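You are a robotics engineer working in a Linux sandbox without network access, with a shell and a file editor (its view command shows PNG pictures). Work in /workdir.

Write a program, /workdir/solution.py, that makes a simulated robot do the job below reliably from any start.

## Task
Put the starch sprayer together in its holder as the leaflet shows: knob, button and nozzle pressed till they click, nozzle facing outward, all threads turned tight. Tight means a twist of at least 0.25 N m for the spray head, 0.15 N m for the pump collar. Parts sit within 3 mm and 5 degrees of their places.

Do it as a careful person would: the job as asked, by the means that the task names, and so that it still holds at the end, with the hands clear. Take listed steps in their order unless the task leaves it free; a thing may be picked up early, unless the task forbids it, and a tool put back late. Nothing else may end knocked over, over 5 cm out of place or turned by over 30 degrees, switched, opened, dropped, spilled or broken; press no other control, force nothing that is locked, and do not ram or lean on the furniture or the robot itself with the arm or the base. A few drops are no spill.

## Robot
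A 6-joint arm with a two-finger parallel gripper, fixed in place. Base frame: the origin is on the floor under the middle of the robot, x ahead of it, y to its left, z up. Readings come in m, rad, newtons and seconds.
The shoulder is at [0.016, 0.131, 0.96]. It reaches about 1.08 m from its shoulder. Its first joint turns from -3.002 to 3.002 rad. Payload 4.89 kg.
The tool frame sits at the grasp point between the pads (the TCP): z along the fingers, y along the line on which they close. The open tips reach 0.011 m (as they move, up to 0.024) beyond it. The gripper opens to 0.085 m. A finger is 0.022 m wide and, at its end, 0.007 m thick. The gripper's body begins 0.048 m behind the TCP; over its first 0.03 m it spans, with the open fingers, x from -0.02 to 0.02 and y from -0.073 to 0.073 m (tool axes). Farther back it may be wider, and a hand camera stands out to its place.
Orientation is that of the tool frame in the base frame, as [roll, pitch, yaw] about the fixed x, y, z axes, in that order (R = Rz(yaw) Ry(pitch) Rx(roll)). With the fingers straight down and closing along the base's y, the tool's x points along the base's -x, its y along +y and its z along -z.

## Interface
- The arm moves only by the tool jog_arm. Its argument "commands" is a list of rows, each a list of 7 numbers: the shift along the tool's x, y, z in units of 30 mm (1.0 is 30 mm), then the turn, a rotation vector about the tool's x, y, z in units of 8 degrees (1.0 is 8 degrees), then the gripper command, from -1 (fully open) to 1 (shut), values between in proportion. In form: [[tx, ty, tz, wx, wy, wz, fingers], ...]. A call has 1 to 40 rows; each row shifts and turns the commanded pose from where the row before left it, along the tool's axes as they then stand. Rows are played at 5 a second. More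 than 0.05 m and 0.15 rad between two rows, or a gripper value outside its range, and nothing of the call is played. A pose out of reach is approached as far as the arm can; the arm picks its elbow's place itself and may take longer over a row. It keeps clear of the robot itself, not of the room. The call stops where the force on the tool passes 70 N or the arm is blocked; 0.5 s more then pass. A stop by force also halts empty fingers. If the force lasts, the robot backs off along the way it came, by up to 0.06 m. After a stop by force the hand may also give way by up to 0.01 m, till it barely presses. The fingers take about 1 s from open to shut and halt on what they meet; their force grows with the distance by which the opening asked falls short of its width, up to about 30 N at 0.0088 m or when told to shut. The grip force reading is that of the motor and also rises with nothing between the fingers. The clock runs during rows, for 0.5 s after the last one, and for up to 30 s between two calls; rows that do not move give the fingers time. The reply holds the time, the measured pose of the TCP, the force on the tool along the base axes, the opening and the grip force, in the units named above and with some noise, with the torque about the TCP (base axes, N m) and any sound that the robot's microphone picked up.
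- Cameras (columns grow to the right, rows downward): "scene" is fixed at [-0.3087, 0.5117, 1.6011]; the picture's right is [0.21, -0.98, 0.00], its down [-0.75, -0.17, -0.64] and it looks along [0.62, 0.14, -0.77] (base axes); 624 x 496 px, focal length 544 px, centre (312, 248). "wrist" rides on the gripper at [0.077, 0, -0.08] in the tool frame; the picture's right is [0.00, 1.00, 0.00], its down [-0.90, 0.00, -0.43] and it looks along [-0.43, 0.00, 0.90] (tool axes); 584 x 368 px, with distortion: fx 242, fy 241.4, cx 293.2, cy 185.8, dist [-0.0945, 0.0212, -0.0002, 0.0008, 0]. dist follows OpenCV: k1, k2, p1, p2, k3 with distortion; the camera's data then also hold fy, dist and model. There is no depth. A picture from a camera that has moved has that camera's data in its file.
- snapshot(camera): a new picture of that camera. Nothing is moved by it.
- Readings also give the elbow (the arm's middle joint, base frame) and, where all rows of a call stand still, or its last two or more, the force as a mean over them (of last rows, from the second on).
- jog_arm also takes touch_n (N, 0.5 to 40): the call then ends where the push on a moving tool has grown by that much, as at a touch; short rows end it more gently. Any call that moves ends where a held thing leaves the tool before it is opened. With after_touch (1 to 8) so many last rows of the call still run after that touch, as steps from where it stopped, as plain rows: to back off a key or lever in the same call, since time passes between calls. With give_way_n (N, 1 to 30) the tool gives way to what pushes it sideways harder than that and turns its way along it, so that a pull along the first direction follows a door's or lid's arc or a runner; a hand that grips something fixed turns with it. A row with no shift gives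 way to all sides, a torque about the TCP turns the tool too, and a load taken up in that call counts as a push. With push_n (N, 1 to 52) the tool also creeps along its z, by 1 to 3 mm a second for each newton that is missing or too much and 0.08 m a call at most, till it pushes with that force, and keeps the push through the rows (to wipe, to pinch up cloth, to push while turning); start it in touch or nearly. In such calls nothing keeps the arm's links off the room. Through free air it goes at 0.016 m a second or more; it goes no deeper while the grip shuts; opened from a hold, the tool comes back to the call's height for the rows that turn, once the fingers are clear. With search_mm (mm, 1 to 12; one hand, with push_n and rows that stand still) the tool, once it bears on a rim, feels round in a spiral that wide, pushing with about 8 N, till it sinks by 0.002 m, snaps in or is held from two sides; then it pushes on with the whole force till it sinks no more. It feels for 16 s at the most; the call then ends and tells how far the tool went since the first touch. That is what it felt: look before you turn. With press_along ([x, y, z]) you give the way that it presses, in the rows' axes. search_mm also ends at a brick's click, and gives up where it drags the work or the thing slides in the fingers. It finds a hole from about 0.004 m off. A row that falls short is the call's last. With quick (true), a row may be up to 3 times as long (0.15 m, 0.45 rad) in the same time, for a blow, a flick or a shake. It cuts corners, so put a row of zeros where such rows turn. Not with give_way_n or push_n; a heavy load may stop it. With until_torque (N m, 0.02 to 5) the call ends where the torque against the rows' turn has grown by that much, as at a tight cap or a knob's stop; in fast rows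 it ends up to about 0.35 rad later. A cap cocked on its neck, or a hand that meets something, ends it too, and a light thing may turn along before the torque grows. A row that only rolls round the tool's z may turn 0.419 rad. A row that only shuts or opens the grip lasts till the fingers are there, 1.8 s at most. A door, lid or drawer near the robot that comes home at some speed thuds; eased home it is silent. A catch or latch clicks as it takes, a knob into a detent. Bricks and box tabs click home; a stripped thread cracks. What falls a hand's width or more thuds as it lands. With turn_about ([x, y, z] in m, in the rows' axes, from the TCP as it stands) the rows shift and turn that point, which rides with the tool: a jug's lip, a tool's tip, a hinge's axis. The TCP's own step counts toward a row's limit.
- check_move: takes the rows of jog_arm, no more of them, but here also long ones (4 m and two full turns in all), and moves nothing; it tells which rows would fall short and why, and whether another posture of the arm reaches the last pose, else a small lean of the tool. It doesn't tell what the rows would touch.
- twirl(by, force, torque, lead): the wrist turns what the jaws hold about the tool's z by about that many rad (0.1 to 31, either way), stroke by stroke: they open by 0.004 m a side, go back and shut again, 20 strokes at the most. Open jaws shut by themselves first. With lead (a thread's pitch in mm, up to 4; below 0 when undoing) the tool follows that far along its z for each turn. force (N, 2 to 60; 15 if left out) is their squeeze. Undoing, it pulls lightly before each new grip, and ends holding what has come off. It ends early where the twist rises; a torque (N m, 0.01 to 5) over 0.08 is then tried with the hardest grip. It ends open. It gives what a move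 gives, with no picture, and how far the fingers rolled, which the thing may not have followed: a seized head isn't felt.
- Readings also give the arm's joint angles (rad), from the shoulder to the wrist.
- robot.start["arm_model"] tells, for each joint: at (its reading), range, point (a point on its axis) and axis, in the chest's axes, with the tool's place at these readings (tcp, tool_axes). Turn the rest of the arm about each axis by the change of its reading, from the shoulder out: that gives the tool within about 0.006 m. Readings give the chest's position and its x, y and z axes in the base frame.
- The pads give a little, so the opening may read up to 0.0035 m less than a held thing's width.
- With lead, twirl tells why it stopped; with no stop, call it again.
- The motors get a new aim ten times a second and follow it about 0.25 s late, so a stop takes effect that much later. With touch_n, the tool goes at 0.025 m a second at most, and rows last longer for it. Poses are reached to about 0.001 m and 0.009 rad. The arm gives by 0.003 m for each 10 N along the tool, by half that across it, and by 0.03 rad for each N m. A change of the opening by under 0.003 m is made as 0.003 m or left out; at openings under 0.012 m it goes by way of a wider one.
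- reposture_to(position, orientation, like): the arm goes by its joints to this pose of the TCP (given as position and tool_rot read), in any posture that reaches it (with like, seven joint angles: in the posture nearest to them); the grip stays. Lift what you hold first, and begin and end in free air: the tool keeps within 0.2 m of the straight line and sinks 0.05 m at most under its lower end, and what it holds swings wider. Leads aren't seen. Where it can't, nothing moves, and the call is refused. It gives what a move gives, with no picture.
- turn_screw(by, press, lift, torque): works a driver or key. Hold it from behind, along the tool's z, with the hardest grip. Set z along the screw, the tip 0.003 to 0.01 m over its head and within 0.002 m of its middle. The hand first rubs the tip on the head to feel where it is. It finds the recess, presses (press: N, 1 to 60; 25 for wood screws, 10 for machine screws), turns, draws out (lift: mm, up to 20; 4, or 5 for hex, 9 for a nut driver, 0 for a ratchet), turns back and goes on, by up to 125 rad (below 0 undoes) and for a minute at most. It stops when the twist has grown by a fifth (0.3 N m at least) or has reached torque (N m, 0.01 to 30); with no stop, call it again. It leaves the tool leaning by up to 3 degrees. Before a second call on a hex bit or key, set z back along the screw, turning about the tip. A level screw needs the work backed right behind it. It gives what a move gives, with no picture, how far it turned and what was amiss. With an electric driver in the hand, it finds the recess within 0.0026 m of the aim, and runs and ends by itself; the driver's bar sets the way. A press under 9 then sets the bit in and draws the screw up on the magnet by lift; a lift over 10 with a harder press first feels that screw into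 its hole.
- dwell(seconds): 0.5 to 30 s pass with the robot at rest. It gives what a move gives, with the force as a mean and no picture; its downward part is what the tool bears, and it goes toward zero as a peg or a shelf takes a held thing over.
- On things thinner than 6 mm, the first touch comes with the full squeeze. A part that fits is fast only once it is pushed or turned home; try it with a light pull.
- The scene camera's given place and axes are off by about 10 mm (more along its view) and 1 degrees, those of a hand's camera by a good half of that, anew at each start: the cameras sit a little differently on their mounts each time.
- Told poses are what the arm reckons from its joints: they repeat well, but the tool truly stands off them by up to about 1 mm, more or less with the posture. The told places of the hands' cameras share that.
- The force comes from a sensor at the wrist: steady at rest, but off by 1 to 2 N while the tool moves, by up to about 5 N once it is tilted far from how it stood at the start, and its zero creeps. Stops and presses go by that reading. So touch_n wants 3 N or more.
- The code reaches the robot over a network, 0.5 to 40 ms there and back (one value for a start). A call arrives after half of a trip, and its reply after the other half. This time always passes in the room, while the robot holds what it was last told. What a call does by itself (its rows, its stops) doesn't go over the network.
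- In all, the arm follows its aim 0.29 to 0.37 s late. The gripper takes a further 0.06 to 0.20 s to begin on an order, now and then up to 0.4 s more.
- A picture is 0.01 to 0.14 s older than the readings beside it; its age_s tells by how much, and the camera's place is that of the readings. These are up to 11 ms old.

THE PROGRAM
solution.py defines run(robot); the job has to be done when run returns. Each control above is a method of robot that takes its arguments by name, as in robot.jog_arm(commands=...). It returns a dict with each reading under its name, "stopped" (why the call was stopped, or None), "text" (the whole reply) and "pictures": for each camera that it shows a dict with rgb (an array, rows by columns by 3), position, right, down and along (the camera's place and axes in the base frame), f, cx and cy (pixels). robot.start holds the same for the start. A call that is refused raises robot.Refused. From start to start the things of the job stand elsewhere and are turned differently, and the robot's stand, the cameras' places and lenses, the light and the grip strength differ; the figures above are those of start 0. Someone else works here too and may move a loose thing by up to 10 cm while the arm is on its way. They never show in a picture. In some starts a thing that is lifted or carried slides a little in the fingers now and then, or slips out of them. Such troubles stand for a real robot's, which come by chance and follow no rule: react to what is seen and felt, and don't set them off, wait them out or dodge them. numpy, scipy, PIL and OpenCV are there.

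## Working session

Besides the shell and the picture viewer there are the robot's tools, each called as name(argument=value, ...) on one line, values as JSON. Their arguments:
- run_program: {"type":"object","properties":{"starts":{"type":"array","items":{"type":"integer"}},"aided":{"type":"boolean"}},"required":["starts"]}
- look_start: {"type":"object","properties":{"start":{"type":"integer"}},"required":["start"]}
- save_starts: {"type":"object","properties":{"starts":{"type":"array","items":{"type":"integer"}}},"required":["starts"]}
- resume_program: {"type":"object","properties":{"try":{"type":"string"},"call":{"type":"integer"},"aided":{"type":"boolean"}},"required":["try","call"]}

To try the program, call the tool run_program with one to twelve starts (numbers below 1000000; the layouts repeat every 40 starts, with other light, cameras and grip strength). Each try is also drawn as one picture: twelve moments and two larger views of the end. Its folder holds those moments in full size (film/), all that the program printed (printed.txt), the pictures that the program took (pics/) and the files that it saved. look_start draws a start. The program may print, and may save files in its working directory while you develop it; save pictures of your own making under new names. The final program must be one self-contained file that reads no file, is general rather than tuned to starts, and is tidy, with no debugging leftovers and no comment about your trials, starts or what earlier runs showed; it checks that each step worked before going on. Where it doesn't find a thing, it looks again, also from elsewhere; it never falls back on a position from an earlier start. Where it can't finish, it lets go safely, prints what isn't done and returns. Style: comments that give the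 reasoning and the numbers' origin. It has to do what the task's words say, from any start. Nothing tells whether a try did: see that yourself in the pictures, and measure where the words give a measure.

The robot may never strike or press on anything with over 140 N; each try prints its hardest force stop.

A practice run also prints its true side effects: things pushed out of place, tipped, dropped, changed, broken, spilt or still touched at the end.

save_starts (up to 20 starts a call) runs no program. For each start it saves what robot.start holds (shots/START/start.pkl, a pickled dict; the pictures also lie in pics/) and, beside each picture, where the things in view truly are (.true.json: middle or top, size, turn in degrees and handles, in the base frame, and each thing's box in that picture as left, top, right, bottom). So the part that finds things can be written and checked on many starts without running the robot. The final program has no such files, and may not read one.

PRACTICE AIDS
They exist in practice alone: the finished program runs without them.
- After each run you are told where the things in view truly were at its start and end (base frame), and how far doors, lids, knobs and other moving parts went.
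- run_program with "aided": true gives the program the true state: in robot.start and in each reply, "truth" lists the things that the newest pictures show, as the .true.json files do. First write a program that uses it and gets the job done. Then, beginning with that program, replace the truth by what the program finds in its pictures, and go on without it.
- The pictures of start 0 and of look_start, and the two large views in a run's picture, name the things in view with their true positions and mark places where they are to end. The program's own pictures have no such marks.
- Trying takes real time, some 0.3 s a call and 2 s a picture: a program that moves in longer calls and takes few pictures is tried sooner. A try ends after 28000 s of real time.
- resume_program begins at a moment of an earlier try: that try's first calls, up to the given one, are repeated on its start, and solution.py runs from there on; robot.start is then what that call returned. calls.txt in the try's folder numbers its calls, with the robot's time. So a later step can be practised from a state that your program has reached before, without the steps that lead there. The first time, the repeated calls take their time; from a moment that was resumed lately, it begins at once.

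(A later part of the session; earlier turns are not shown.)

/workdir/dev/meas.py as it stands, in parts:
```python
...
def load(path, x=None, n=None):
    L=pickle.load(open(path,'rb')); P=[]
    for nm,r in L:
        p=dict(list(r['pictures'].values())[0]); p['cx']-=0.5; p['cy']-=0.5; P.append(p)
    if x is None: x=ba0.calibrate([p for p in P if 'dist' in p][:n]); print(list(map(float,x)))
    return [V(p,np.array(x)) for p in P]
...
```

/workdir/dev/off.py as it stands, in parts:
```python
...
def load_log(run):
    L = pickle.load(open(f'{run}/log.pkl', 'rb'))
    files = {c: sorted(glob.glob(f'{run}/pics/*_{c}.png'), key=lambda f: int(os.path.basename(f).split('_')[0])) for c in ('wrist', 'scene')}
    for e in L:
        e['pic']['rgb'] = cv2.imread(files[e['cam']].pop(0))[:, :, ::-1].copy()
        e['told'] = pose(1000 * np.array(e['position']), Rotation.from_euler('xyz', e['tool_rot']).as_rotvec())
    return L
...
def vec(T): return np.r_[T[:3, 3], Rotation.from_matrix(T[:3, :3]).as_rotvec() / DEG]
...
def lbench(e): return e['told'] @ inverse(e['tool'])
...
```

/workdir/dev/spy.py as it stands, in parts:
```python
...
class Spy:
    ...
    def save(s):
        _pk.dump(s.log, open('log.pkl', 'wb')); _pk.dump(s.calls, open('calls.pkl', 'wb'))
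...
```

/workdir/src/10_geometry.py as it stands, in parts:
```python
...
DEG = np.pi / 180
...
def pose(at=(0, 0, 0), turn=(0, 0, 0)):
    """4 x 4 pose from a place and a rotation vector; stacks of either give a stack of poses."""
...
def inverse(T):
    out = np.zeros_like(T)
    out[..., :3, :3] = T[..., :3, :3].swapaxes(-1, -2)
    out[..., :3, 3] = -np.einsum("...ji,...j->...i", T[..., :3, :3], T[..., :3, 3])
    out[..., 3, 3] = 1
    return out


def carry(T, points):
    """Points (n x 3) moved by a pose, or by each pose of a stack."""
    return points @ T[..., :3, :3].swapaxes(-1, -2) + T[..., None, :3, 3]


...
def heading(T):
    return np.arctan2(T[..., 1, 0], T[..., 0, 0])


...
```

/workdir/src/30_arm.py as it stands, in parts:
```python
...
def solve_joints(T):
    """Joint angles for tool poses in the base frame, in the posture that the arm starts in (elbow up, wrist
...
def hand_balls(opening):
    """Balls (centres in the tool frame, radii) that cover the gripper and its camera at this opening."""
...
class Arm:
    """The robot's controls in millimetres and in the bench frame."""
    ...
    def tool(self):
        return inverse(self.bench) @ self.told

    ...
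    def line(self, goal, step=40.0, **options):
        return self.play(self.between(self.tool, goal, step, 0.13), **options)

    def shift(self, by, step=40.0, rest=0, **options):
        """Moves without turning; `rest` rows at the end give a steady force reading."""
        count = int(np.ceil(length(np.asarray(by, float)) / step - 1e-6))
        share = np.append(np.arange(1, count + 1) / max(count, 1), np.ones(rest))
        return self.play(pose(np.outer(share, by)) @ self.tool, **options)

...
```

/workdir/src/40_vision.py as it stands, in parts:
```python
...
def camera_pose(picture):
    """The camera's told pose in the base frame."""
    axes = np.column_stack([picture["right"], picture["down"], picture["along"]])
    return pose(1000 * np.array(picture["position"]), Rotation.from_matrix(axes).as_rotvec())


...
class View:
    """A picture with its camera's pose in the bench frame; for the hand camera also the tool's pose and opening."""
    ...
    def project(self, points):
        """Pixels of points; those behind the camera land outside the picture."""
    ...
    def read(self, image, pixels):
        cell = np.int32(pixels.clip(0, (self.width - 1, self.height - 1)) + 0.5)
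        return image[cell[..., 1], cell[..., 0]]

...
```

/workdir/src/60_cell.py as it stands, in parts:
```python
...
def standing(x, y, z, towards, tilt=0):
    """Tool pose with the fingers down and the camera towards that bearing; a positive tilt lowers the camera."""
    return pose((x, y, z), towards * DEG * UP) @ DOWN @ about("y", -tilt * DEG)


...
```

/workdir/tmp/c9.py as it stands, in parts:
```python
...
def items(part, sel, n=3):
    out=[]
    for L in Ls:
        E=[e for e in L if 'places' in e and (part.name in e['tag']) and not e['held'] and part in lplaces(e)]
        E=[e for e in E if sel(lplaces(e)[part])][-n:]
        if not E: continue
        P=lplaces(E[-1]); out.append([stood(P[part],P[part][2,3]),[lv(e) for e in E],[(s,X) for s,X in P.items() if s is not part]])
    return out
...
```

```bash
cd /workdir; cat src/40* src/50*; cat dev/off.py
```

```text
# ---------------------------------------------------------------- pictures

def camera_pose(picture):
    """The camera's told pose in the base frame."""
    axes = np.column_stack([picture["right"], picture["down"], picture["along"]])
    return pose(1000 * np.array(picture["position"]), Rotation.from_matrix(axes).as_rotvec())


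def lens(picture):
    """Camera matrix and distortion. The told centre counts from a pixel's corner, OpenCV from its middle."""
    matrix = np.array([[picture["f"], 0, picture["cx"] - 0.5],
                       [0, picture.get("fy", picture["f"]), picture["cy"] - 0.5], [0, 0, 1]])
    return matrix, np.array(picture.get("dist", np.zeros(5)), float)


def calibrate(pictures):
    """How the hand camera truly sits on its mount (it is off by up to 10 mm), as a pose in its told axes.

    The two sight lines to a feature seen from two places must meet; the mount error is what makes them."""
    sift, matcher = cv2.SIFT_create(contrastThreshold=0.02, enable_precise_upscale=True), cv2.BFMatcher()
    rays, marks = [], []
    for picture in pictures:
        spots, mark = sift.detectAndCompute(cv2.cvtColor(picture["rgb"], cv2.COLOR_RGB2GRAY), None)
        small = [k for k, spot in enumerate(spots) if spot.size < 8]  # big blobs shift with the viewpoint
        flat = cv2.undistortPointsIter(np.float64([[spots[k].pt] for k in small]), *lens(picture), None, None,
                                       (cv2.TERM_CRITERIA_COUNT, 30, 0))[:, 0]
        rays.append(np.column_stack([flat, np.ones(len(flat))]))
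        marks.append(mark[small])
    matches = [(i, j, *rays[i][best.queryIdx], *rays[j][best.trainIdx])
               for i in range(len(pictures)) for j in range(i)
               for best, second in matcher.knnMatch(marks[i], marks[j], k=2) if best.distance < 0.75 * second.distance]
    matches = np.array(matches)
    matches = matches[length(matches[:, 2:5] - matches[:, 5:]) > 0.02]  # the fingers stand still in the picture
    told = np.array([camera_pose(picture) for picture in pictures])

    def misses(error, matches):
        cameras = told @ pose(error[:3], error[3:] * DEG)
        a, b = cameras[np.int32(matches[:, 0])], cameras[np.int32(matches[:, 1])]
        ray_a, ray_b = dot(a[:, :3, :3], matches[:, None, 2:5]), dot(b[:, :3, :3], matches[:, None, 5:])
        line_a, line_b = np.cross(b[:, :3, 3] - a[:, :3, 3], ray_b), np.cross(b[:, :3, 3] - a[:, :3, 3], ray_a)
        slopes = [dot(line, camera[:, :3, k]) for line, camera in ((line_a, a), (line_b, b)) for k in (0, 1)]
        return pictures[0]["f"] * dot(line_b, ray_b) / np.linalg.norm(slopes, axis=0)

    error = np.zeros(6)
    for limit, scale in ((15, 2), (3, 0.5), (1.2, 0.3)):  # pixels; false matches drop out as the fit sharpens
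        kept = matches[np.abs(misses(error, matches)) < limit]
        error = least_squares(misses, error, args=(kept,), loss="cauchy", f_scale=scale).x
    return pose(error[:3], error[3:] * DEG)


class View:
    """A picture with its camera's pose in the bench frame; for the hand camera also the tool's pose and opening."""

    def __init__(self, picture, camera, tool=None, opening=None, gain=1.0):
        self.camera, self.tool, self.evidence = camera, tool, {}
        self.matrix, self.distortion = lens(picture)
        self.rgb = cv2.GaussianBlur(np.float32(picture["rgb"]), (0, 0), 0.7) * np.float32(gain)
        self.height, self.width = self.rgb.shape[:2]
        # Edges as a doubled-angle field on a twice finer grid, measured against the local brightness,
        # so that an edge counts as much in a shadow as in the light.
        fine = cv2.resize(self.rgb, None, fx=2, fy=2, interpolation=cv2.INTER_CUBIC)
        level = fine.mean(2, keepdims=True) + 30
        gx, gy = (cv2.Sobel(fine, cv2.CV_32F, k, 1 - k) / (4 * level) for k in (1, 0))
        self.field = np.dstack([dot(gx, gx) - dot(gy, gy), 2 * dot(gx, gy)])
        capped = self.field / (length(self.field)[..., None] + 0.04 ** 2)
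        self.soft_field = cv2.GaussianBlur(cv2.resize(capped, (self.width, self.height), interpolation=cv2.INTER_AREA),
                                           (0, 0), 1.2)
        self.open = np.zeros((self.height, self.width), np.uint8)  # where neither border nor fingers are
        self.open[4:-4, 4:-4] = 1
        if tool is not None:
            centres, radii = hand_balls(opening)
            skin = centres[:, None] + (radii[:, None, None] + 1) * np.vstack([np.eye(3), -np.eye(3)])
            for side in (1, -1):
                finger = skin[(side * centres[:, 1] > 0) & (centres[:, 2] > -70)].reshape(-1, 3)
                cv2.fillConvexPoly(self.open, cv2.convexHull(np.int32(self.project(carry(tool, finger)) + 0.5)), 0)
            self.open[-25:] = 0  # the gripper's body
        self.soft_field *= self.open[..., None]

    @property
    def eye(self):
        return self.camera[:3, 3]

    def project(self, points):
        """Pixels of points; those behind the camera land outside the picture."""
        own = (points - self.eye) @ self.camera[:3, :3]
        depth = np.maximum(own[..., 2], 1e-3)
        x, y = np.clip(own[..., 0] / depth, -9, 9), np.clip(own[..., 1] / depth, -9, 9)
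        k1, k2, p1, p2 = self.distortion[:4]
        r2 = x * x + y * y
        bulge = 1 + r2 * (k1 + r2 * k2)
        bent = np.stack([x * bulge + 2 * p1 * x * y + p2 * (r2 + 2 * x * x),
                         y * bulge + 2 * p2 * x * y + p1 * (r2 + 2 * y * y)], -1)
        return bent * np.diag(self.matrix)[:2] + self.matrix[:2, 2]

    def read(self, image, pixels):
        cell = np.int32(pixels.clip(0, (self.width - 1, self.height - 1)) + 0.5)
        return image[cell[..., 1], cell[..., 0]]

    def sees(self, points, things):
        """Which points lie in the picture with neither the fingers nor one of the things before them."""
        seen = self.read(self.open, self.project(points)) > 0
        for shape, T in things:
            seen[seen] = ~shape.hides(T, points[seen], self.eye)
        return seen

    def normals(self, points, ways):
        """Pixels of edge points and the unit normals of their edges in the picture."""
        pixels = self.project(points)
        run = unit(self.project(points + 0.1 * ways) - pixels)
        return pixels, np.stack([run[..., 1], -run[..., 0]], -1)

    def edge_near(self, pixels, normals, reach):
        """How far along its normal each pixel has an edge of its own direction, and how clear that is (0 to 1)."""
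        offsets = np.arange(-np.ceil(2.5 * reach) - 0.5, np.ceil(2.5 * reach) + 1, 0.5)
        spots = np.float32(2 * (pixels[:, None] + offsets[:, None] * normals[:, None]) + 0.5)
        field = cv2.remap(self.field, spots, None, cv2.INTER_LINEAR)
        strength = np.sqrt(dot(field, doubled(normals)[:, None]).clip(min=0))
        before, here, after = strength[:, :-2], strength[:, 1:-1], strength[:, 2:]
        clear = here ** 2 / (here ** 2 + 0.03 ** 2) * ((here > before) & (here >= after))
        offset = offsets[1:-1] + 0.25 * (after - before) / np.maximum(2 * here - before - after, 1e-9)
        best = np.argmax(clear * here ** 0.3 * np.exp(-0.5 * (offset / reach) ** 2), 1)[:, None]
        clear = np.take_along_axis(clear, best, 1)[:, 0]
        return np.take_along_axis(offset, best, 1)[:, 0] * (clear > 0), clear


def doubled(normals):
    return np.stack([normals[..., 0] ** 2 - normals[..., 1] ** 2, 2 * normals[..., 0] * normals[..., 1]], -1)


def rough_match(shape, poses, view, step):
    """For many poses at once, how well the shape's edges run along the picture's, to about two pixels.
    Clutter and hidden edges average to nothing."""
    pixels, normals = view.normals(*shape.edges(poses, view.eye, step))
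    return np.mean(dot(view.read(view.soft_field, pixels), doubled(normals)), -1)


def match_edges(shape, T, view, things, reach):
    """Pairs the shape's visible edge points with the picture's edges. Gives the points, the pixels that each moves
    across its edge for a mm along x, y and z, how far off the picture's edge lies, and how clear that is."""
    points, ways = shape.edges(T, view.eye, np.clip(length(shape.high - shape.low) / 30, 1.5, 5))
    seen = length(ways) > 0
    seen[seen] = view.sees(points[seen], [(shape, T)] + things)
    points, ways = points[seen], ways[seen]
    if not len(points):
        return points, points, np.zeros(0), np.zeros(0)
    pixels, normals = view.normals(points, ways)
    push = np.column_stack([dot(view.project(points + 0.1 * k) - pixels, normals) / 0.1 for k in np.eye(3)])
    return (points, push, *view.edge_near(pixels, normals, reach))


def pose_slopes(points, push, pivot):
    """Pixels that edge points move for a mm along, and a degree about, each axis of the pivot."""
    push = push @ pivot[:3, :3]
    return np.hstack([push, np.cross(carry(inverse(pivot), points), push) * DEG])


def best_step(rows, reach, slack, so_far):
    """Least squares on (slopes, offsets, clearness) rows that ignores stray edges and keeps the sum of all steps
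    within about `slack`."""
    slope, offset, clear = (np.concatenate(column) for column in zip(*rows))
    step, stiffness = np.zeros(len(slack)), 1 / np.square(slack)
    for _ in range(4):
        weight = clear / (1 + ((offset - slope @ step) / (0.6 * reach)) ** 2) ** 2 / (2 * reach ** 2)
        step = np.linalg.solve(slope.T * weight @ slope + np.diag(stiffness),
                               slope.T * weight @ offset - stiffness * so_far)
    return step


def fit(shape, start, views, things, slack, reaches=(4, 3, 2, 1.5, 1, 1, 0.7), axes=np.eye(4)):
    """The pose near `start` that lays the shape's visible edges on those of the views.

    `slack` says how far it may plausibly stray: mm along and degrees about the three `axes`."""
    T, change, pivot = start, np.zeros(6), axes.copy()
    pivot[:3, 3] = carry(start, shape.middle[None])[0]
    for reach in reaches:
        matches = [match_edges(shape, T, view, things, reach) for view in views]
        rows = [(pose_slopes(points, push, pivot @ pose(change[:3])), offset, clear)
                for points, push, offset, clear in matches]
        change += best_step(rows, reach, slack, change)
        T = pivot @ pose(change[:3], change[3:] * DEG) @ inverse(pivot) @ start
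    return T


def edge_support(shape, T, views, things):
    """The share of the shape's visible edges that the views confirm, and how many points that rests on."""
    matches = [match_edges(shape, T, view, things, 0.8) for view in views]
    marks = np.concatenate([clear * np.exp(-0.5 * (offset / 0.8) ** 2) for _, _, offset, clear in matches])
    return marks.sum() / (len(marks) + 10), len(marks)


def fit_mount(shape, T, views, things, reaches):
    """Fits a known shape and the hand camera's seat on its mount together, and corrects the views.
    Gives the shape's pose and the seat's correction in the camera's axes."""
    seat, change = np.eye(4), np.zeros(12)
    for reach in reaches:
        rows = []
        for view in views:
            points, push, offset, clear = match_edges(shape, T, view, things, reach)
            rows.append((np.hstack([pose_slopes(points, push, T), -pose_slopes(points, push, view.camera)]),
                         offset, clear))
        step = best_step(rows, reach, (20, 20, 5, 1, 1, 5, 6, 6, 6, 1, 1, 1), change)
        change += step
        T, nudge = T @ pose(step[:3], step[3:6] * DEG), pose(step[6:9], step[9:] * DEG)
        seat = seat @ nudge
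        for view in views:
            view.camera = view.camera @ nudge
    return T, seat


# ---------------------------------------------------------------- finding things

def ramp(value, zero, one):
    return np.clip((value - zero) / (one - zero), 0, 1)


def best(candidates):
    """Of (score, pose) pairs, the one that scores highest."""
    return max(candidates, key=lambda candidate: candidate[0], default=(0, None))


def peaks(scores, places, apart, count):
    """Indices of the highest scores above zero whose places lie well apart."""
    scores, found = scores.copy(), []
    while len(found) < count and scores.max(initial=0) > 0:
        found.append(np.argmax(scores))
        scores[length(places - places[found[-1]]) < apart] = 0
    return found


def climb(score, poses, spread, rounds, settle=lambda poses: poses):
    """Random search: keeps the best poses and tries others around them, ever nearer.
    `spread` is in mm along and degrees about the frame's axes."""
    random = np.random.default_rng(1)
    for k in range(rounds):
        kept = np.resize(poses[np.argsort(-score(poses))[:12]], (300, 4, 4))
        jolt = random.normal(size=(300, 6)) * spread * 0.65 ** k
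        jolt[:12] = 0
        poses = settle(pose(kept[:, :3, 3] + jolt[:, :3], jolt[:, 3:] * DEG) @ pose(-kept[:, :3, 3]) @ kept)
    return poses[np.argmax(score(poses))]


def find_bench(view, reach, turn, height):
    """How well the fixture's edges match the view, and its pose, sought within `reach` mm and `turn` degrees.

    Whatever the light's cast, the wooden stands are browner than the table round them and than the bottle."""
    red, green, blue = cv2.split(view.rgb)
    brown = cv2.GaussianBlur(ramp(np.minimum(red - green, green - blue) / (red + 20), 0, 0.3), (0, 0), 2)
    around = np.column_stack(grid(np.arange(-220, 190, 45.0), np.arange(-200, 170, 45.0), [0]))
    around = np.vstack([around[FIXTURE.distance(around) > 20], np.tile([0, 0, 75], (12, 1))])
    wood = FIXTURE.filling(40)

    def colour(poses):
        inside, outside = (view.read(brown, view.project(carry(poses, points))).mean(-1) for points in (wood, around))
        return inside - outside

    def score(poses):
        return colour(poses) + rough_match(LANDMARKS, poses, view, 12)

    x, y, turn = grid(*[np.arange(-reach, reach + 1, 20.0)] * 2, np.arange(-turn, turn + 1, 10) * DEG)
    places = np.column_stack([x, y, 0 * x + height])
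    shown = view.sees(places, [])
    poses = pose(places[shown], np.outer(turn[shown], UP))
    found = []
    for k in peaks(colour(poses), carry(poses, np.array([[-150.0, 0, 0], [0, 0, 0]])).reshape(-1, 6), 70, 12):
        T = climb(score, poses[k:k + 1], (12, 12, 0, 0, 0, 6), 7)
        T = fit(LANDMARKS, T, [view], [(BOTTLE, T)], (10, 10, 10, 1, 1, 3), (3, 2, 1.5, 1))
        share, count = edge_support(LANDMARKS, T, [view], [(BOTTLE, T)])
        found.append((share * min(1, count / 300), stood(T, height)))
    return best(found)


def evidence(part, view):
    """How much each pixel looks like the part (0 to 1). The views are balanced so that the table reads 128."""
    if part not in view.evidence:
        hue, saturation, value = cv2.split(cv2.cvtColor(view.rgb / 128, cv2.COLOR_RGB2HSV))
        if part.colour == "black":
            like = ramp(value, 0.6, 0.4) * ramp(saturation, 0.45, 0.25)
        elif part.colour == "grey":  # like the table: only light and shade set it off
            around = cv2.medianBlur(np.uint8(np.clip(100 * value, 1, 255)), 41) / 100
            like = ramp(np.abs(value / around - 1), 0.03, 0.25) * ramp(saturation, 0.45, 0.25)
        else:
            middle, width = part.colour
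            like = np.exp(-0.5 * (wrap((hue - middle) * DEG) / (width * DEG)) ** 2) * ramp(saturation, 0.2, 0.45)
        view.evidence[part] = cv2.GaussianBlur(np.float32(like), (0, 0), 1)
    return view.evidence[part]


def colour_support(part, T, views, things):
    """The share of the part's visible body that has its colour."""
    body = carry(T, part.flesh)
    marks = [view.read(evidence(part, view), view.project(body[view.sees(body, things)])) for view in views]
    return np.concatenate(marks).sum() / (sum(map(len, marks)) + 5)


def likeness(part, poses, views):
    """For many poses at once, how well the views show the part there by its colour and its edges."""
    step = length(part.high - part.low) / 12
    return sum((0.5 * view.read(evidence(part, view), view.project(carry(poses, part.flesh))).mean(-1)
                + rough_match(part, poses, view, step) for view in views), np.zeros(len(poses)))


def likely_spots(part, views, things, heights, count):
    """Points over the bench, well apart, at which the views agree on the part's colour."""
    spots = np.column_stack(grid(np.arange(-450, 297, 5.0), np.arange(-405, 270, 5.0), heights))
    pixels = [view.project(spots) for view in views]
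    marks = np.array([view.read(evidence(part, view) * view.open, p) for view, p in zip(views, pixels)])
    worth = marks.sum(0) > 0.8
    spots, marks, seen = spots[worth], marks[:, worth], []
    for view in views:
        behind = view.eye + (spots - view.eye) * view.eye[2] / (view.eye[2] - spots[:, 2:] + 1e-9)
        seen.append(view.sees(behind if part.colour in ("black", "grey") else spots, things))  # against bare table
    score = np.sum(marks * seen, 0) / (np.sum(seen, 0) + 1)
    return spots[peaks(score - 0.15, spots[:, :2], 25, count)]


def pose_at(part, spot, views, things, upright):
    """The pose that best explains the views, given that some bit of the part is at the spot."""
    views = sorted((v for v in views if v.sees(spot[None], things)[0]), key=lambda v: length(v.eye - spot))[:4]

    def score(poses):
        return likeness(part, poses @ pose(-part.middle), views)

    def settle(poses):
        lowest = carry(poses, part.skin - part.middle)[..., 2].min(-1)
        poses[:, 2, 3] -= lowest * (lowest < 6)
        return poses

    random = np.random.default_rng(2)
    count = 300 if upright else 2500
    turns = about("z", random.uniform(-np.pi, np.pi, count))
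    if not upright:
        turns = turns @ about("y", np.arccos(random.uniform(-1.2, 1.2, count).clip(-1, 1))) @ turns[::-1]
    poses = pose(spot) @ turns @ pose(part.middle - random.choice(part.flesh, count))
    if upright:
        poses[:, 2, 3] = part.middle[2] + part.stands
        T = climb(score, poses, (5, 5, 0, 0, 0, 20), 4)
    else:
        T = climb(score, settle(poses), (5, 5, 3, 15, 15, 15), 6, settle)
    return T @ pose(-part.middle)


def other_ways(part, T, views, may_flip):
    """The pose T with those that are easily taken for it: end for end, and spun about the part's axis."""
    ends = [T, T @ along("z", part.high[2]) @ DOWN][:1 + may_flip]
    spins = [end @ about("z", np.arange(0, 360, 3) * DEG) for end in ends if not part.round]
    return ends + [poses[np.argmax(likeness(part, poses, views))] for poses in spins]


def pose_in_hand(part, expected, view, tips):
    """The held part's pose: it may have slid along the pads, and a long one may have swung between them."""
    pivot = view.tool @ along("z", tips - 5)

    def likeliest(*ranges):
        x, z, swing = grid(*ranges)
        poses = pivot @ pose(np.column_stack([x, 0 * x, z])) @ about("y", swing * DEG) @ inverse(pivot) @ expected
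        return poses[np.argmax(likeness(part, poses, [view]))]

    spin = 0.01 if part.round else 2
    level, free = (1, 0.3, 0.01, 0.01, 0.01, spin), (2, 0.3, 2, 1, 4, spin)
    tries = [(expected, level, 0), (likeliest(np.arange(-14, 14.1, 0.5), [0], [0]), level, 0.5), (expected, free, 1.3)]
    if part.high[2] > 40:
        tries += [(likeliest(np.arange(-12, 13, 2), np.arange(0, 11, 2), swings), free, 1.5)
                  for swings in ([0], np.r_[-12:13:3, -90:91:7.5])]
    found = []
    for T, slack, doubt in tries:
        T = fit(part, T, [view], [], slack, (3, 2, 1.5, 1, 1, 0.7), view.tool)
        share, count = edge_support(part, T, [view], [])
        # One picture tells depth and swing poorly. A change must explain it better than chance would, and
        # chance goes with the root of the number of edge points in sight.
        found.append((share - doubt / np.sqrt(count + 1), T))
    return best(found)[1]


def white_balance(views):
    """Gains that make the grey table read 128 in each channel."""
    table = np.column_stack(grid(np.arange(-250, 280, 15.0), np.arange(-380, 180, 15.0), [0]))
    things = [(FIXTURE, HERE), (BOTTLE, HERE)]
    return 128 / np.median(np.vstack([v.read(v.rgb, v.project(table[v.sees(table, things)])) for v in views]), 0)


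def find_nearby(shape, views, xs, ys, turns, step):
    """Of all these places and turns on the bench, the one at which the shape best matches the views."""
    x, y, turn = grid(xs, ys, turns * DEG)
    poses = pose(np.column_stack([x, y, 0 * x]), np.outer(turn, UP))
    return poses[np.argmax(sum(rough_match(shape, poses, view, step) for view in views))]


def find_leaflet(views, things):
    """The leaflet leans at the back of the bench, a little differently each time."""
    T = find_nearby(SHEET, views, np.arange(-60, 100, 5.0), np.arange(150, 260, 4.0), np.arange(-9, 9.1, 1), 30)
    return fit(SHEET, T, views, things, (10, 10, 0.01, 0.01, 0.01, 2), (3, 2, 1.5, 1))
"""offline helpers: load the sources and a run's pictures"""
import glob, pickle, json, time, sys, os
for _f in sorted(glob.glob('/workdir/src/*.py')): exec(compile(open(_f).read(), _f, 'exec'))
exec(open('/workdir/dev/spy.py').read())
sys.path.insert(0, '/workdir/dev'); from sheet import sheet
np.set_printoptions(suppress=True, precision=2, linewidth=170)
I4 = np.eye(4)
def load_log(run):
    L = pickle.load(open(f'{run}/log.pkl', 'rb'))
    files = {c: sorted(glob.glob(f'{run}/pics/*_{c}.png'), key=lambda f: int(os.path.basename(f).split('_')[0])) for c in ('wrist', 'scene')}
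    for e in L:
        e['pic']['rgb'] = cv2.imread(files[e['cam']].pop(0))[:, :, ::-1].copy()
        e['told'] = pose(1000 * np.array(e['position']), Rotation.from_euler('xyz', e['tool_rot']).as_rotvec())
    return L
def mk_view(e, bench, mount, gain=1.0):
    if e['cam'] == 'scene': return View(e['pic'], inverse(bench) @ camera_pose(e['pic']))
    return View(e['pic'], inverse(bench) @ camera_pose(e['pic']) @ mount, inverse(bench) @ e['told'], 1000 * e['opening'], gain)
def vec(T): return np.r_[T[:3, 3], Rotation.from_matrix(T[:3, :3]).as_rotvec() / DEG]
def overlay(view, items, things=(), centre=None, half=None, px=500, label='', step=1.5, col=(0, 255, 255)):
    im = np.uint8(view.rgb.clip(0, 255))[:, :, ::-1].copy()
    if centre is None: s = px / view.width; M = np.array([[s, 0, (s-1)/2], [0, s, (s-1)/2]]); size = (px, int(view.height * s))
    else:
        c = view.project(np.array(centre, float)); hp = half * view.matrix[0, 0] / length(centre - view.eye); s = px / (2 * hp)
        M = np.array([[s, 0, px / 2 - s * c[0]], [0, s, px / 2 - s * c[1]]]); size = (px, px)
    im = cv2.warpAffine(im, M, size, flags=cv2.INTER_CUBIC)
    for shape, T in items:
        P, W = shape.edges(T, view.eye, step); P = P[length(W) > 0]; P = P[view.sees(P, [(shape, T)] + [t for t in things if t[0] is not shape])]
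        for q in view.project(P) * s + M[:, 2]: cv2.circle(im, (int(q[0] * 16), int(q[1] * 16)), 10, col, -1, cv2.LINE_AA, 4)
    cv2.putText(im, label, (5, 15), 0, 0.5, (0, 255, 0), 1)
    return im

def dimfit(make, x0, data, reaches=(2, 1.5, 1, 1, 0.7, 0.7), slack=2.0, free=None, step=1.5):
    """data: list of [T, views, things]; fits the dimensions x and (by `free` slack) each pose"""
    x = np.array(x0, float); ch = np.zeros(len(x) + 6 * len(data))
    for reach in reaches:
        S = make(*x); D = [make(*(x + 1e-3 * np.eye(len(x))[k])) for k in range(len(x))]; rows = []
        for i, (T, views, things) in enumerate(data):
            for v in views:
                P, W = S.edges(T, v.eye, step); seen = v.sees(P, [(S, T)] + things) & (length(W) > 0)
                if not seen.any(): continue
                px, n = v.normals(P[seen], W[seen]); off, clear = v.edge_near(px, n, reach)
                push = np.column_stack([dot(v.project(P[seen] + 0.1 * k) - px, n) / 0.1 for k in np.eye(3)])
                J = np.zeros((len(px), len(ch)))
                for k, d in enumerate(D):
                    Q = d.edges(T, v.eye, step)[0]
                    if Q.shape == P.shape: J[:, k] = dot((Q - P)[seen], push) / 1e-3
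                J[:, len(x) + 6 * i:len(x) + 6 * i + 6] = pose_slopes(P[seen], push, T); rows.append((J, off, clear))
        st = best_step(rows, reach, np.r_[np.full(len(x), slack), np.tile(free if free is not None else [1e-3] * 6, len(data))], ch); ch += st; x += st[:len(x)]
        for i, d in enumerate(data): s6 = st[len(x) + 6 * i:][:6]; d[0] = d[0] @ pose(s6[:3], s6[3:] * DEG)
    return x
def calibrated(run):
    """log, mount, bench for an aided run whose first pictures are the survey"""
    L = load_log(run); f = f'{run}/cal.pkl'
    if not os.path.exists(f):
        W = [e for e in L if e['tag'] == 'survey']; mount = calibrate([e['pic'] for e in W]); b = true_bench(L[0])
        T, seat = fit_mount(LANDMARKS, I4, [mk_view(e, b, mount) for e in W], [(BOTTLE, I4)], (3, 2, 1.5, 1, .7, .7))
        pickle.dump((mount @ seat, b @ pose(T[:3, 3], (0, 0, heading(T)))), open(f, 'wb'))
    return (L, *pickle.load(open(f, 'rb')))
def survey_views(run, tag='survey'):
    L, mount, bench = calibrated(run); W = [e for e in L if e['tag'] == tag]
    V = [mk_view(e, bench, mount) for e in W]; g = white_balance(V)
    P = {}
    for e in L[:12]: P.update(true_places(e, bench))
    return [mk_view(e, bench, mount, g) for e in W], P, (L, mount, bench, g)
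def lv(e):
    return View(e['pic'], e['camera'], e['tool'], 1000 * e['opening'], e['gain'])
BYNAME = {p.name: p for p in PARTS}
def lplaces(e):
    out = {}
    for k, T in e['places'].items(): out[BYNAME[k] if k in BYNAME else [FIXTURE, BOTTLE, ROOM, LEAFLET][k]] = T
    return out
def lbench(e): return e['told'] @ inverse(e['tool'])
def ltruth(e, part):
    t = true_things(e).get(part.name)
    return t and (carry(inverse(lbench(e)), 1000 * np.array([t['centre']]))[0], t['tilt'], t['yaw'], t)
class _NoArm:
    def jaws(s, *a): pass
def mk_cell(places, views=(), done=(), cls=None):
    c = (cls or Cell).__new__(cls or Cell); c.places = dict(places); c.views = list(views); c.done = list(done); c.unsure = set(); c.refuted = {p: [] for p in PARTS}; c.held = None; c.likeliest = {p: [pose((0,0,100))] for p in PARTS}; c.likeliest[PLUNGER] += [stood(hole.at, PLUNGER.stands) for hole in RACK_HOLES]
    c.random = np.random.default_rng(0); c.arm = _NoArm(); c.tour = lambda *a: []; c.fast = set(); return c
def all_views(L):
    """gives every wrist picture of a y1 log its camera, tool and gain"""
    ref = [e for e in L if 'camera' in e][-1]; bench = lbench(ref); mount = inverse(inverse(bench) @ camera_pose(ref['pic'])) @ ref['camera']
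    for e in L:
        if e['cam'] == 'wrist': e.update(camera=inverse(bench) @ camera_pose(e['pic']) @ mount, tool=inverse(bench) @ e['told'], gain=ref['gain'])
    return bench
```

```bash
cd /workdir; ls runs | tail -12; cat > tmp/e1.py <<'EOF'
exec(open('/workdir/dev/off.py').read())
run='runs/025_start238'
L=load_log(run); C=pickle.load(open(run+'/calls.pkl','rb'))
ref=[e for e in L if 'camera' in e][-1]; bench=lbench(ref)
print('bench',vec(bench))
for n,name,tag,kw,r in C:
    if r.get('stopped') and 'force' in r['stopped'] and n>700:
        T=inverse(bench)@pose(1000*np.array(r['position']),Rotation.from_euler('xyz',r['tool_rot']).as_rotvec())
        print(n,tag,kw,r['stopped'],vec(T),'F',np.array(r['wrist_force'])@bench[:3,:3],'M',np.array(r['wrist_torque'])@bench[:3,:3],r['opening'])
for n,name,tag,kw,r in C[708:720]:
    if 'position' in r:
        T=inverse(bench)@pose(1000*np.array(r['position']),Rotation.from_euler('xyz',r['tool_rot']).as_rotvec())
        print(n,tag,kw,r['stopped'],vec(T),heading(T)/DEG, r['opening'], r['joint angles'])
e=[e for e in L if 'places' in e and e['n']<717][-1]
for k,T in e['places'].items(): print(k,vec(T))
EOF
export OMP_NUM_THREADS=1; timeout 200 python3 tmp/e1.py; tail -30 runs/025_start238/printed.txt
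```

```text
023_start226
024_start227
024_start228
024_start235
025_start210
025_start214
025_start228
025_start235
025_start237
025_start238
025_start41
025_start46
bench [346.23 710.01 739.78   0.    -0.    -0.04]
717 pick thumb button {'commands': 2} stopped in row 2: the force on the tool passed its limit at 76 N (the readings are from after the stop); the commanded pose is now the measured one [ -6.68  68.69 102.92 125.02 124.73  -1.78] F [-1.2 -1.4  6.1] M [-0.14 -0.11 -0.02] 0.0851
751 pick thumb button {'commands': 2} stopped in row 2: the force on the tool passed its limit at 74 N (the readings are from after the stop); the commanded pose is now the measured one [ -6.58  68.69 102.52 124.81 124.77  -1.96] F [-0.2 -1.1  5.9] M [-0.17  0.02  0.  ] 0.0851
766 pick thumb button {'commands': 2} stopped in row 2: the force on the tool passed its limit at 73 N (the readings are from after the stop); the commanded pose is now the measured one [ -6.08  68.59 101.92 124.85 124.32  -2.66] F [ 1.2 -1.   5.8] M [-0.15  0.17  0.01] 0.0851
781 pick thumb button {'commands': 2} stopped in row 2: the force on the tool passed its limit at 72 N (the readings are from after the stop); the commanded pose is now the measured one [ -6.88  68.69 102.12 124.32 124.57  -2.2 ] F [ 0.  -1.   6.1] M [-0.2   0.03 -0.04] 0.0851
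796 pick thumb button {'commands': 2} stopped in row 2: the force on the tool passed its limit at 74 N (the readings are from after the stop); the commanded pose is now the measured one [ -6.28  68.99 102.52 124.97 124.56  -2.03] F [-0.6 -1.5  5.8] M [-0.13 -0.01 -0.04] 0.0851
811 pick thumb button {'commands': 2} stopped in row 2: the force on the tool passed its limit at 73 N (the readings are from after the stop); the commanded pose is now the measured one [ -6.18  68.79 101.42 123.83 124.33  -3.55] F [ 0.4 -0.4  6.3] M [-0.24  0.04 -0.01] 0.0851
831 approach  {'commands': 4, 'touch_n': 5} stopped in row 2: the force on the tool changed by as much as was asked; the commanded pose now lies on the row's line, as far along as the tool got [ -7.88  69.69  73.22 125.28 125.45  -1.97] F [ 0.  -0.6  6.7] M [-0.26 -0.02  0.03] 0.0355
871 approach  {'commands': 5, 'touch_n': 5} stopped in row 5: the force on the tool changed by as much as was asked; the commanded pose now lies on the row's line, as far along as the tool got [-10.69  76.29  45.12 115.73 137.84   0.04] F [ 0.1 -0.4  1.6] M [-0.02 -0.01  0.03] 0.0352
906 pick thumb button {'commands': 2} stopped in row 2: the force on the tool passed its limit at 74 N (the readings are from after the stop); the commanded pose is now the measured one [ -5.68  68.79 101.82 124.09 124.1   -2.95] F [ 0.2 -1.1  6.8] M [-0.16  0.05 -0.01] 0.0851
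921 pick thumb button {'commands': 2} stopped in row 2: the force on the tool passed its limit at 73 N (the readings are from after the stop); the commanded pose is now the measured one [ -6.28  69.39 102.12 124.51 124.5   -2.08] F [ 0.1 -1.6  6.1] M [-0.08  0.03 -0.05] 0.0851
941 approach  {'commands': 4, 'touch_n': 5} stopped in row 3: the force on the tool changed by as much as was asked; the commanded pose now lies on the row's line, as far along as the tool got [ -6.98  69.29  73.22 125.4  125.56  -1.97] F [ 0.3 -1.2  7.5] M [-0.23  0.01  0.03] 0.0359
981 approach  {'commands': 5, 'touch_n': 5} stopped in row 5: the force on the tool changed by as much as was asked; the commanded pose now lies on the row's line, as far along as the tool got [-14.48  74.58  44.72  76.21 162.74  -0.06] F [ 0.5 -1.   1.9] M [0.04 0.05 0.02] 0.0233
1021 approach  {'commands': 5, 'touch_n': 5} stopped in row 5: the force on the tool changed by as much as was asked; the commanded pose now lies on the row's line, as far along as the tool got [ -6.19  75.89  44.82 147.54 102.98   0.08] F [ 1.2 -0.6  1.9] M [0.02 0.15 0.01] 0.0355
1061 approach  {'commands': 5, 'touch_n': 5} stopped in row 5: the force on the tool changed by as much as was asked; the commanded pose now lies on the row's line, as far along as the tool got [ -10.49   76.99   45.02 -115.36 -138.1     0.11] F [ 0.5 -0.5  1.5] M [-0.02  0.04  0.03] 0.0352
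1096 pick thumb button {'commands': 2} stopped in row 2: the force on the tool passed its limit at 70 N (the readings are from after the stop); the commanded pose is now the measured one [ -8.58  68.59  74.92 126.74 126.86  -0.22] F [ 0.  -1.4  4.4] M [-0.06  0.01 -0.01] 0.0847
1111 pick thumb button {'commands': 2} stopped in row 2: the force on the tool passed its limit at 74 N (the readings are from after the stop); the commanded pose is now the measured one [ -6.28  68.19 102.42 125.37 124.21  -2.24] F [-0.1 -1.3  5.6] M [-0.14  0.02 -0.06] 0.0847
709 inspect thumb button {'commands': 2} None [ 27.58 124.11 139.22  26.98 153.02  -5.69] 159.95302534528656 0.0851 [1.175, 1.185, 0.0, 0.445, 1.656, 2.005, 1.518]
710 inspect thumb button {'commands': 20} None [ 29.98 129.51 138.92 155.63 -90.18  -0.12] -60.1773595439757 0.0851 [1.061, 1.196, 0.0, 0.363, 1.557, 1.571, -1.031]
711 inspect thumb button {'commands': 3} None [ 30.38 130.42  49.92 155.63 -90.18  -0.12] -60.1773595439757 0.0851 [1.061, 1.241, 0.0, 0.499, 1.738, 1.571, -1.03]
712 inspect thumb button {'commands': 1} None [ 30.28 130.32  49.82 155.63 -90.18  -0.12] -60.1773595439757 0.0851 [1.061, 1.239, 0.0, 0.501, 1.74, 1.571, -1.03]
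714 pick thumb button {'commands': 3} None [ 29.48 130.31 135.72 155.72 -90.23  -0.03] -60.17735954397568 0.0851 [1.061, 1.196, 0.0, 0.37, 1.566, 1.571, -1.03]
715 pick thumb button {'commands': 29} None [ 29.88 130.41 136.02 127.18 127.29  -0.15] 90.05217433932611 0.0851 [1.061, 1.199, 0.0, 0.363, 1.56, 1.571, 2.632]
716 pick thumb button {'commands': 2} None [  -9.38   68.19  136.42 -127.08 -127.45    0.03] 90.16676589835232 0.0851 [1.066, 0.915, 0.0, 0.918, 1.833, 1.571, 2.635]
717 pick thumb button {'commands': 2} stopped in row 2: the force on the tool passed its limit at 76 N (the readings are from after the stop); the commanded pose is now the measured one [ -6.68  68.69 102.92 125.02 124.73  -1.78] 89.82299122127381 0.0851 [1.079, 0.974, 0.0, 0.883, 1.822, 1.623, 2.653]
718 take_stock  {'commands': 1} None [ -6.58  68.39 103.42 125.29 125.11  -1.09] 89.88028700078692 0.0851 [1.077, 0.967, 0.0, 0.899, 1.84, 1.616, 2.651]
719 take_stock  {'commands': 3} None [ -6.08  68.79 217.22 125.38 125.31  -1.03] 89.93758278029998 0.0851 [1.075, 0.901, 0.0, 0.73, 1.606, 1.614, 2.649]
720 take_stock  {'commands': 25} None [   0.09 -170.41  250.62 -127.08  127.27    0.03] -90.08575644980466 0.0851 [0.862, 0.302, 0.0, 1.616, 1.92, 1.571, -0.707]
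0 [0. 0. 0. 0. 0. 0.]
1 [ 0.27 -0.42 -0.01 -0.02 -0.53 -1.09]
2 [0. 0. 0. 0. 0. 0.]
3 [ 20.2  219.04   0.    -0.    -0.    -0.17]
spray nozzle [ 198.34 -238.73    0.     -0.      0.    163.84]
thumb button [-8.61 67.35  0.   -0.   -0.   25.59]
dip tube [ 0.23  1.11 11.    0.83 -1.04 -1.09]
sealing ring [ -0.03  -0.54 113.99  -1.38  -1.57  -1.1 ]
spray head [ -0.03  -0.15 101.99  -0.1   -0.33   0.74]
pump barrel [ 0.25  0.64 63.99  0.47 -0.47  0.29]
pump plunger [-1.35 -1.17 69.99 -0.71  0.5   0.22]
pump collar [  0.18  -0.52 140.04  -4.32  -1.21   0.25]
pump knob [ -2.23  -0.63 168.    -1.53   2.75  -0.01]
the sealing ring is fitted
the spray head is not where it was thought to be
moving the spray head to a free spot
the spray head is fitted
the pump barrel catches 75 mm over its seat
the pump barrel is fitted
the pump plunger is fitted
the pump collar left the fingers
the pump collar is fitted
the pump knob left the fingers
the pump knob is fitted
the arm stopped: stopped in row 2: the force on the tool passed its limit at 76 N (the readings are from after the stop); the commanded pose is now the measured one
the arm stopped: stopped in row 2: the force on the tool passed its limit at 74 N (the readings are from after the stop); the commanded pose is now the measured one
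the arm stopped: stopped in row 2: the force on the tool passed its limit at 73 N (the readings are from after the stop); the commanded pose is now the measured one
the arm stopped: stopped in row 2: the force on the tool passed its limit at 72 N (the readings are from after the stop); the commanded pose is now the measured one
the arm stopped: stopped in row 2: the force on the tool passed its limit at 74 N (the readings are from after the stop); the commanded pose is now the measured one
the arm stopped: stopped in row 2: the force on the tool passed its limit at 73 N (the readings are from after the stop); the commanded pose is now the measured one
the fingers met something on their way to the thumb button
the fingers met something on their way to the thumb button
the arm stopped: stopped in row 2: the force on the tool passed its limit at 74 N (the readings are from after the stop); the commanded pose is now the measured one
the arm stopped: stopped in row 2: the force on the tool passed its limit at 73 N (the readings are from after the stop); the commanded pose is now the measured one
the fingers met something on their way to the thumb button
the fingers met something on their way to the thumb button
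the fingers met something on their way to the thumb button
the fingers met something on their way to the thumb button
the arm stopped: stopped in row 2: the force on the tool passed its limit at 70 N (the readings are from after the stop); the commanded pose is now the measured one
the arm stopped: stopped in row 2: the force on the tool passed its limit at 74 N (the readings are from after the stop); the commanded pose is now the measured one
the thumb button would not go home
not done: thumb button, spray nozzle
cpu 133 s, 1113 calls, 196 pictures
```

```bash
cd /workdir; ls runs/025_start238 runs/025_start238/film | head -40; ls runs/025_start238/pics | grep scene; python3 -c "
import cv2
im=cv2.imread('start0/pics/000_scene.png'); print(im.shape)
"; ls shots/0 shots/0/pics
```

```text
runs/025_start238:
calls.pkl
calls.txt
dev.txt
film
film.png
log.pkl
pics
printed.txt
solution.py

runs/025_start238/film:
00_0s.png
01_60s.png
02_107s.png
03_156s.png
04_248s.png
05_384s.png
06_686s.png
07_891s.png
08_1117s.png
09_1305s.png
10_1612s.png
11_1955s.png
000_scene.json
000_scene.png
(496, 624, 3)
shots/0:
pics
start.pkl

shots/0/pics:
000_scene.json
000_scene.png
000_scene.true.json
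000_wrist.json
000_wrist.png
000_wrist.true.json
```

View /workdir/start0/pics/000_scene.png

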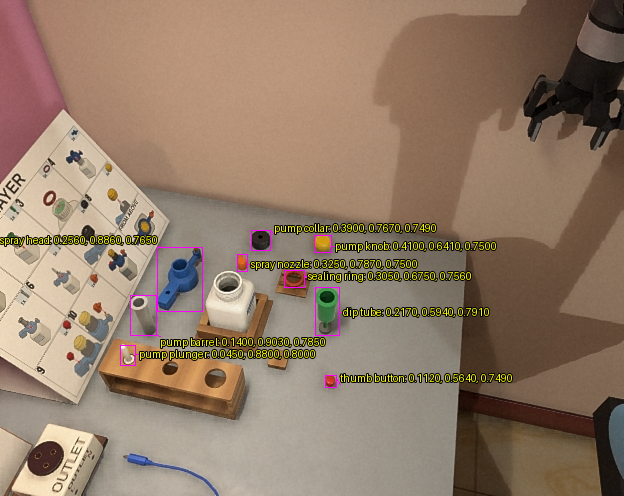

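```bash
cd /workdir; cat build.sh; cat > dev/z1.py <<'EOF'
def run(robot):
    robot = Spy(robot); arm = Arm(robot)
    pic = robot.start['pictures']['scene']; cam = camera_pose(pic)
    # tool in front of the scene camera, fingers down
    at = cam[:3, 3] + 520 * cam[:3, 2] + 90 * cam[:3, 1]
    print(at)
    arm.shift(at - arm.tool[:3, 3])
    b = np.arctan2(cam[1, 2], cam[0, 2]) / DEG
    for towards in (b - 90, b - 135, b + 180, b + 90, b):
        T = standing(*at, towards)
        if not solve_joints(T)[1]: print('no', towards); continue
        arm.line(T); arm.shift((0, 0, 0), rest=2)
        robot.snapshot(camera='scene')
    for towards in (b - 90, b + 90):
        T = standing(*at, towards); T = pose(at) @ pose(turn=cam[:3, 0] * 45 * DEG) @ pose(-at) @ T
        if not solve_joints(T)[1]: print('no', towards); continue
        arm.line(T); arm.shift((0, 0, 0), rest=2)
        robot.snapshot(camera='scene')
    robot.save()
EOF
./build.sh dev/spy.py dev/z1.py
```

```text
#!/bin/bash
# build.sh [extra dev files]: solution.py = the sources, then any dev files
cd /workdir; cat src/*.py "$@" > solution.py; python -m py_compile solution.py && wc -l solution.py
1802 solution.py
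```

run_program(starts=[238], aided=true)

```text
start 238: the program ran to its end; ended at 34 s after 19 calls; force stops 0; side effects: none; picture: runs/026_start238/film.png
truly, at the start (base frame, m): dip tube middle [0.108, 0.66, 0.791], turned -111.0 degrees; sealing ring middle [0.457, 0.621, 0.756], turned -1.0 degrees; pump barrel middle [0.268, 0.665, 0.785], turned 120.0 degrees; pump plunger middle [0.195, 0.83, 0.8], turned 0.0 degrees; spray head middle [0.455, 0.841, 0.765], turned 17.0 degrees; pump collar middle [0.337, 0.567, 0.749], turned -16.0 degrees; pump knob middle [0.583, 0.757, 0.75], turned 31.0 degrees; thumb button middle [0.336, 0.778, 0.749], turned -6.0 degrees; spray nozzle middle [0.539, 0.473, 0.75], turned 162.0 degrees; yellow lead middle [-0.155, 0.704, 0.743]; brown lead middle [-0.03, 0.703, 0.743]; yellow plug middle [-0.121, 0.776, 0.746], turned 0.0 degrees; brown plug middle [-0.064, 0.776, 0.746], turned 0.0 degrees; yellow plug middle [-0.189, 0.776, 0.746], turned 0.0 degrees; brown plug middle [0.004, 0.776, 0.746], turned 0.0 degrees; blue plug middle [0.07, 0.776, 0.746], turned 0.0 degrees
truly, at the end (base frame, m): dip tube middle [0.108, 0.66, 0.791], turned -111.0 degrees; sealing ring middle [0.457, 0.621, 0.756], turned -1.0 degrees; pump barrel middle [0.268, 0.665, 0.785], turned 120.0 degrees; pump plunger middle [0.195, 0.83, 0.8], turned 0.0 degrees; spray head middle [0.455, 0.841, 0.765], turned 17.0 degrees; pump collar middle [0.337, 0.567, 0.749], turned -16.0 degrees; pump knob middle [0.583, 0.757, 0.75], turned 31.0 degrees; thumb button middle [0.336, 0.778, 0.749], turned -6.0 degrees; spray nozzle middle [0.539, 0.473, 0.75], turned 162.0 degrees
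[ 412.91956904  523.19636832 1235.50083835]
no 38.89870198082582
```

```bash
cd /workdir; cat > tmp/e2.py <<'EOF'
exec(open('/workdir/dev/off.py').read())
L=[e for e in load_log('runs/026_start238') if e['cam']=='scene'][1:]
ims=[]
for e in L:
    v=View(e['pic'],camera_pose(e['pic'])); im=cv2.resize(e['pic']['rgb'][:,:,::-1],None,fx=2,fy=2,interpolation=cv2.INTER_CUBIC)
    im=np.uint8(255*(im/255.)**0.55)
    c,r=hand_balls(85); P=carry(e['told'],c)
    _,_,lk,lr=solve_joints(e['told'])
    for p,rr in list(zip(P,r))+list(zip(lk,lr)):
        if rr<14: continue
        q=v.project(p)*2; cv2.circle(im,(int(q[0]),int(q[1])),int(2*rr*544/np.linalg.norm(p-v.eye)),(0,255,255),1)
    q=v.project(carry(e['told'],np.array([[0,0,-100.]]))[0])*2
    x0=int(np.clip(q[0]-300,0,1248-600)); y0=int(np.clip(q[1]-330,0,992-600))
    ims.append(im[y0:y0+600,x0:x0+600])
print(len(ims))
while len(ims)<6: ims.append(ims[0]*0)
cv2.imwrite('tmp/e2.png',np.vstack([np.hstack(ims[:3]),np.hstack(ims[3:6])]))
EOF
timeout 100 python3 tmp/e2.py
```

```text
6
```

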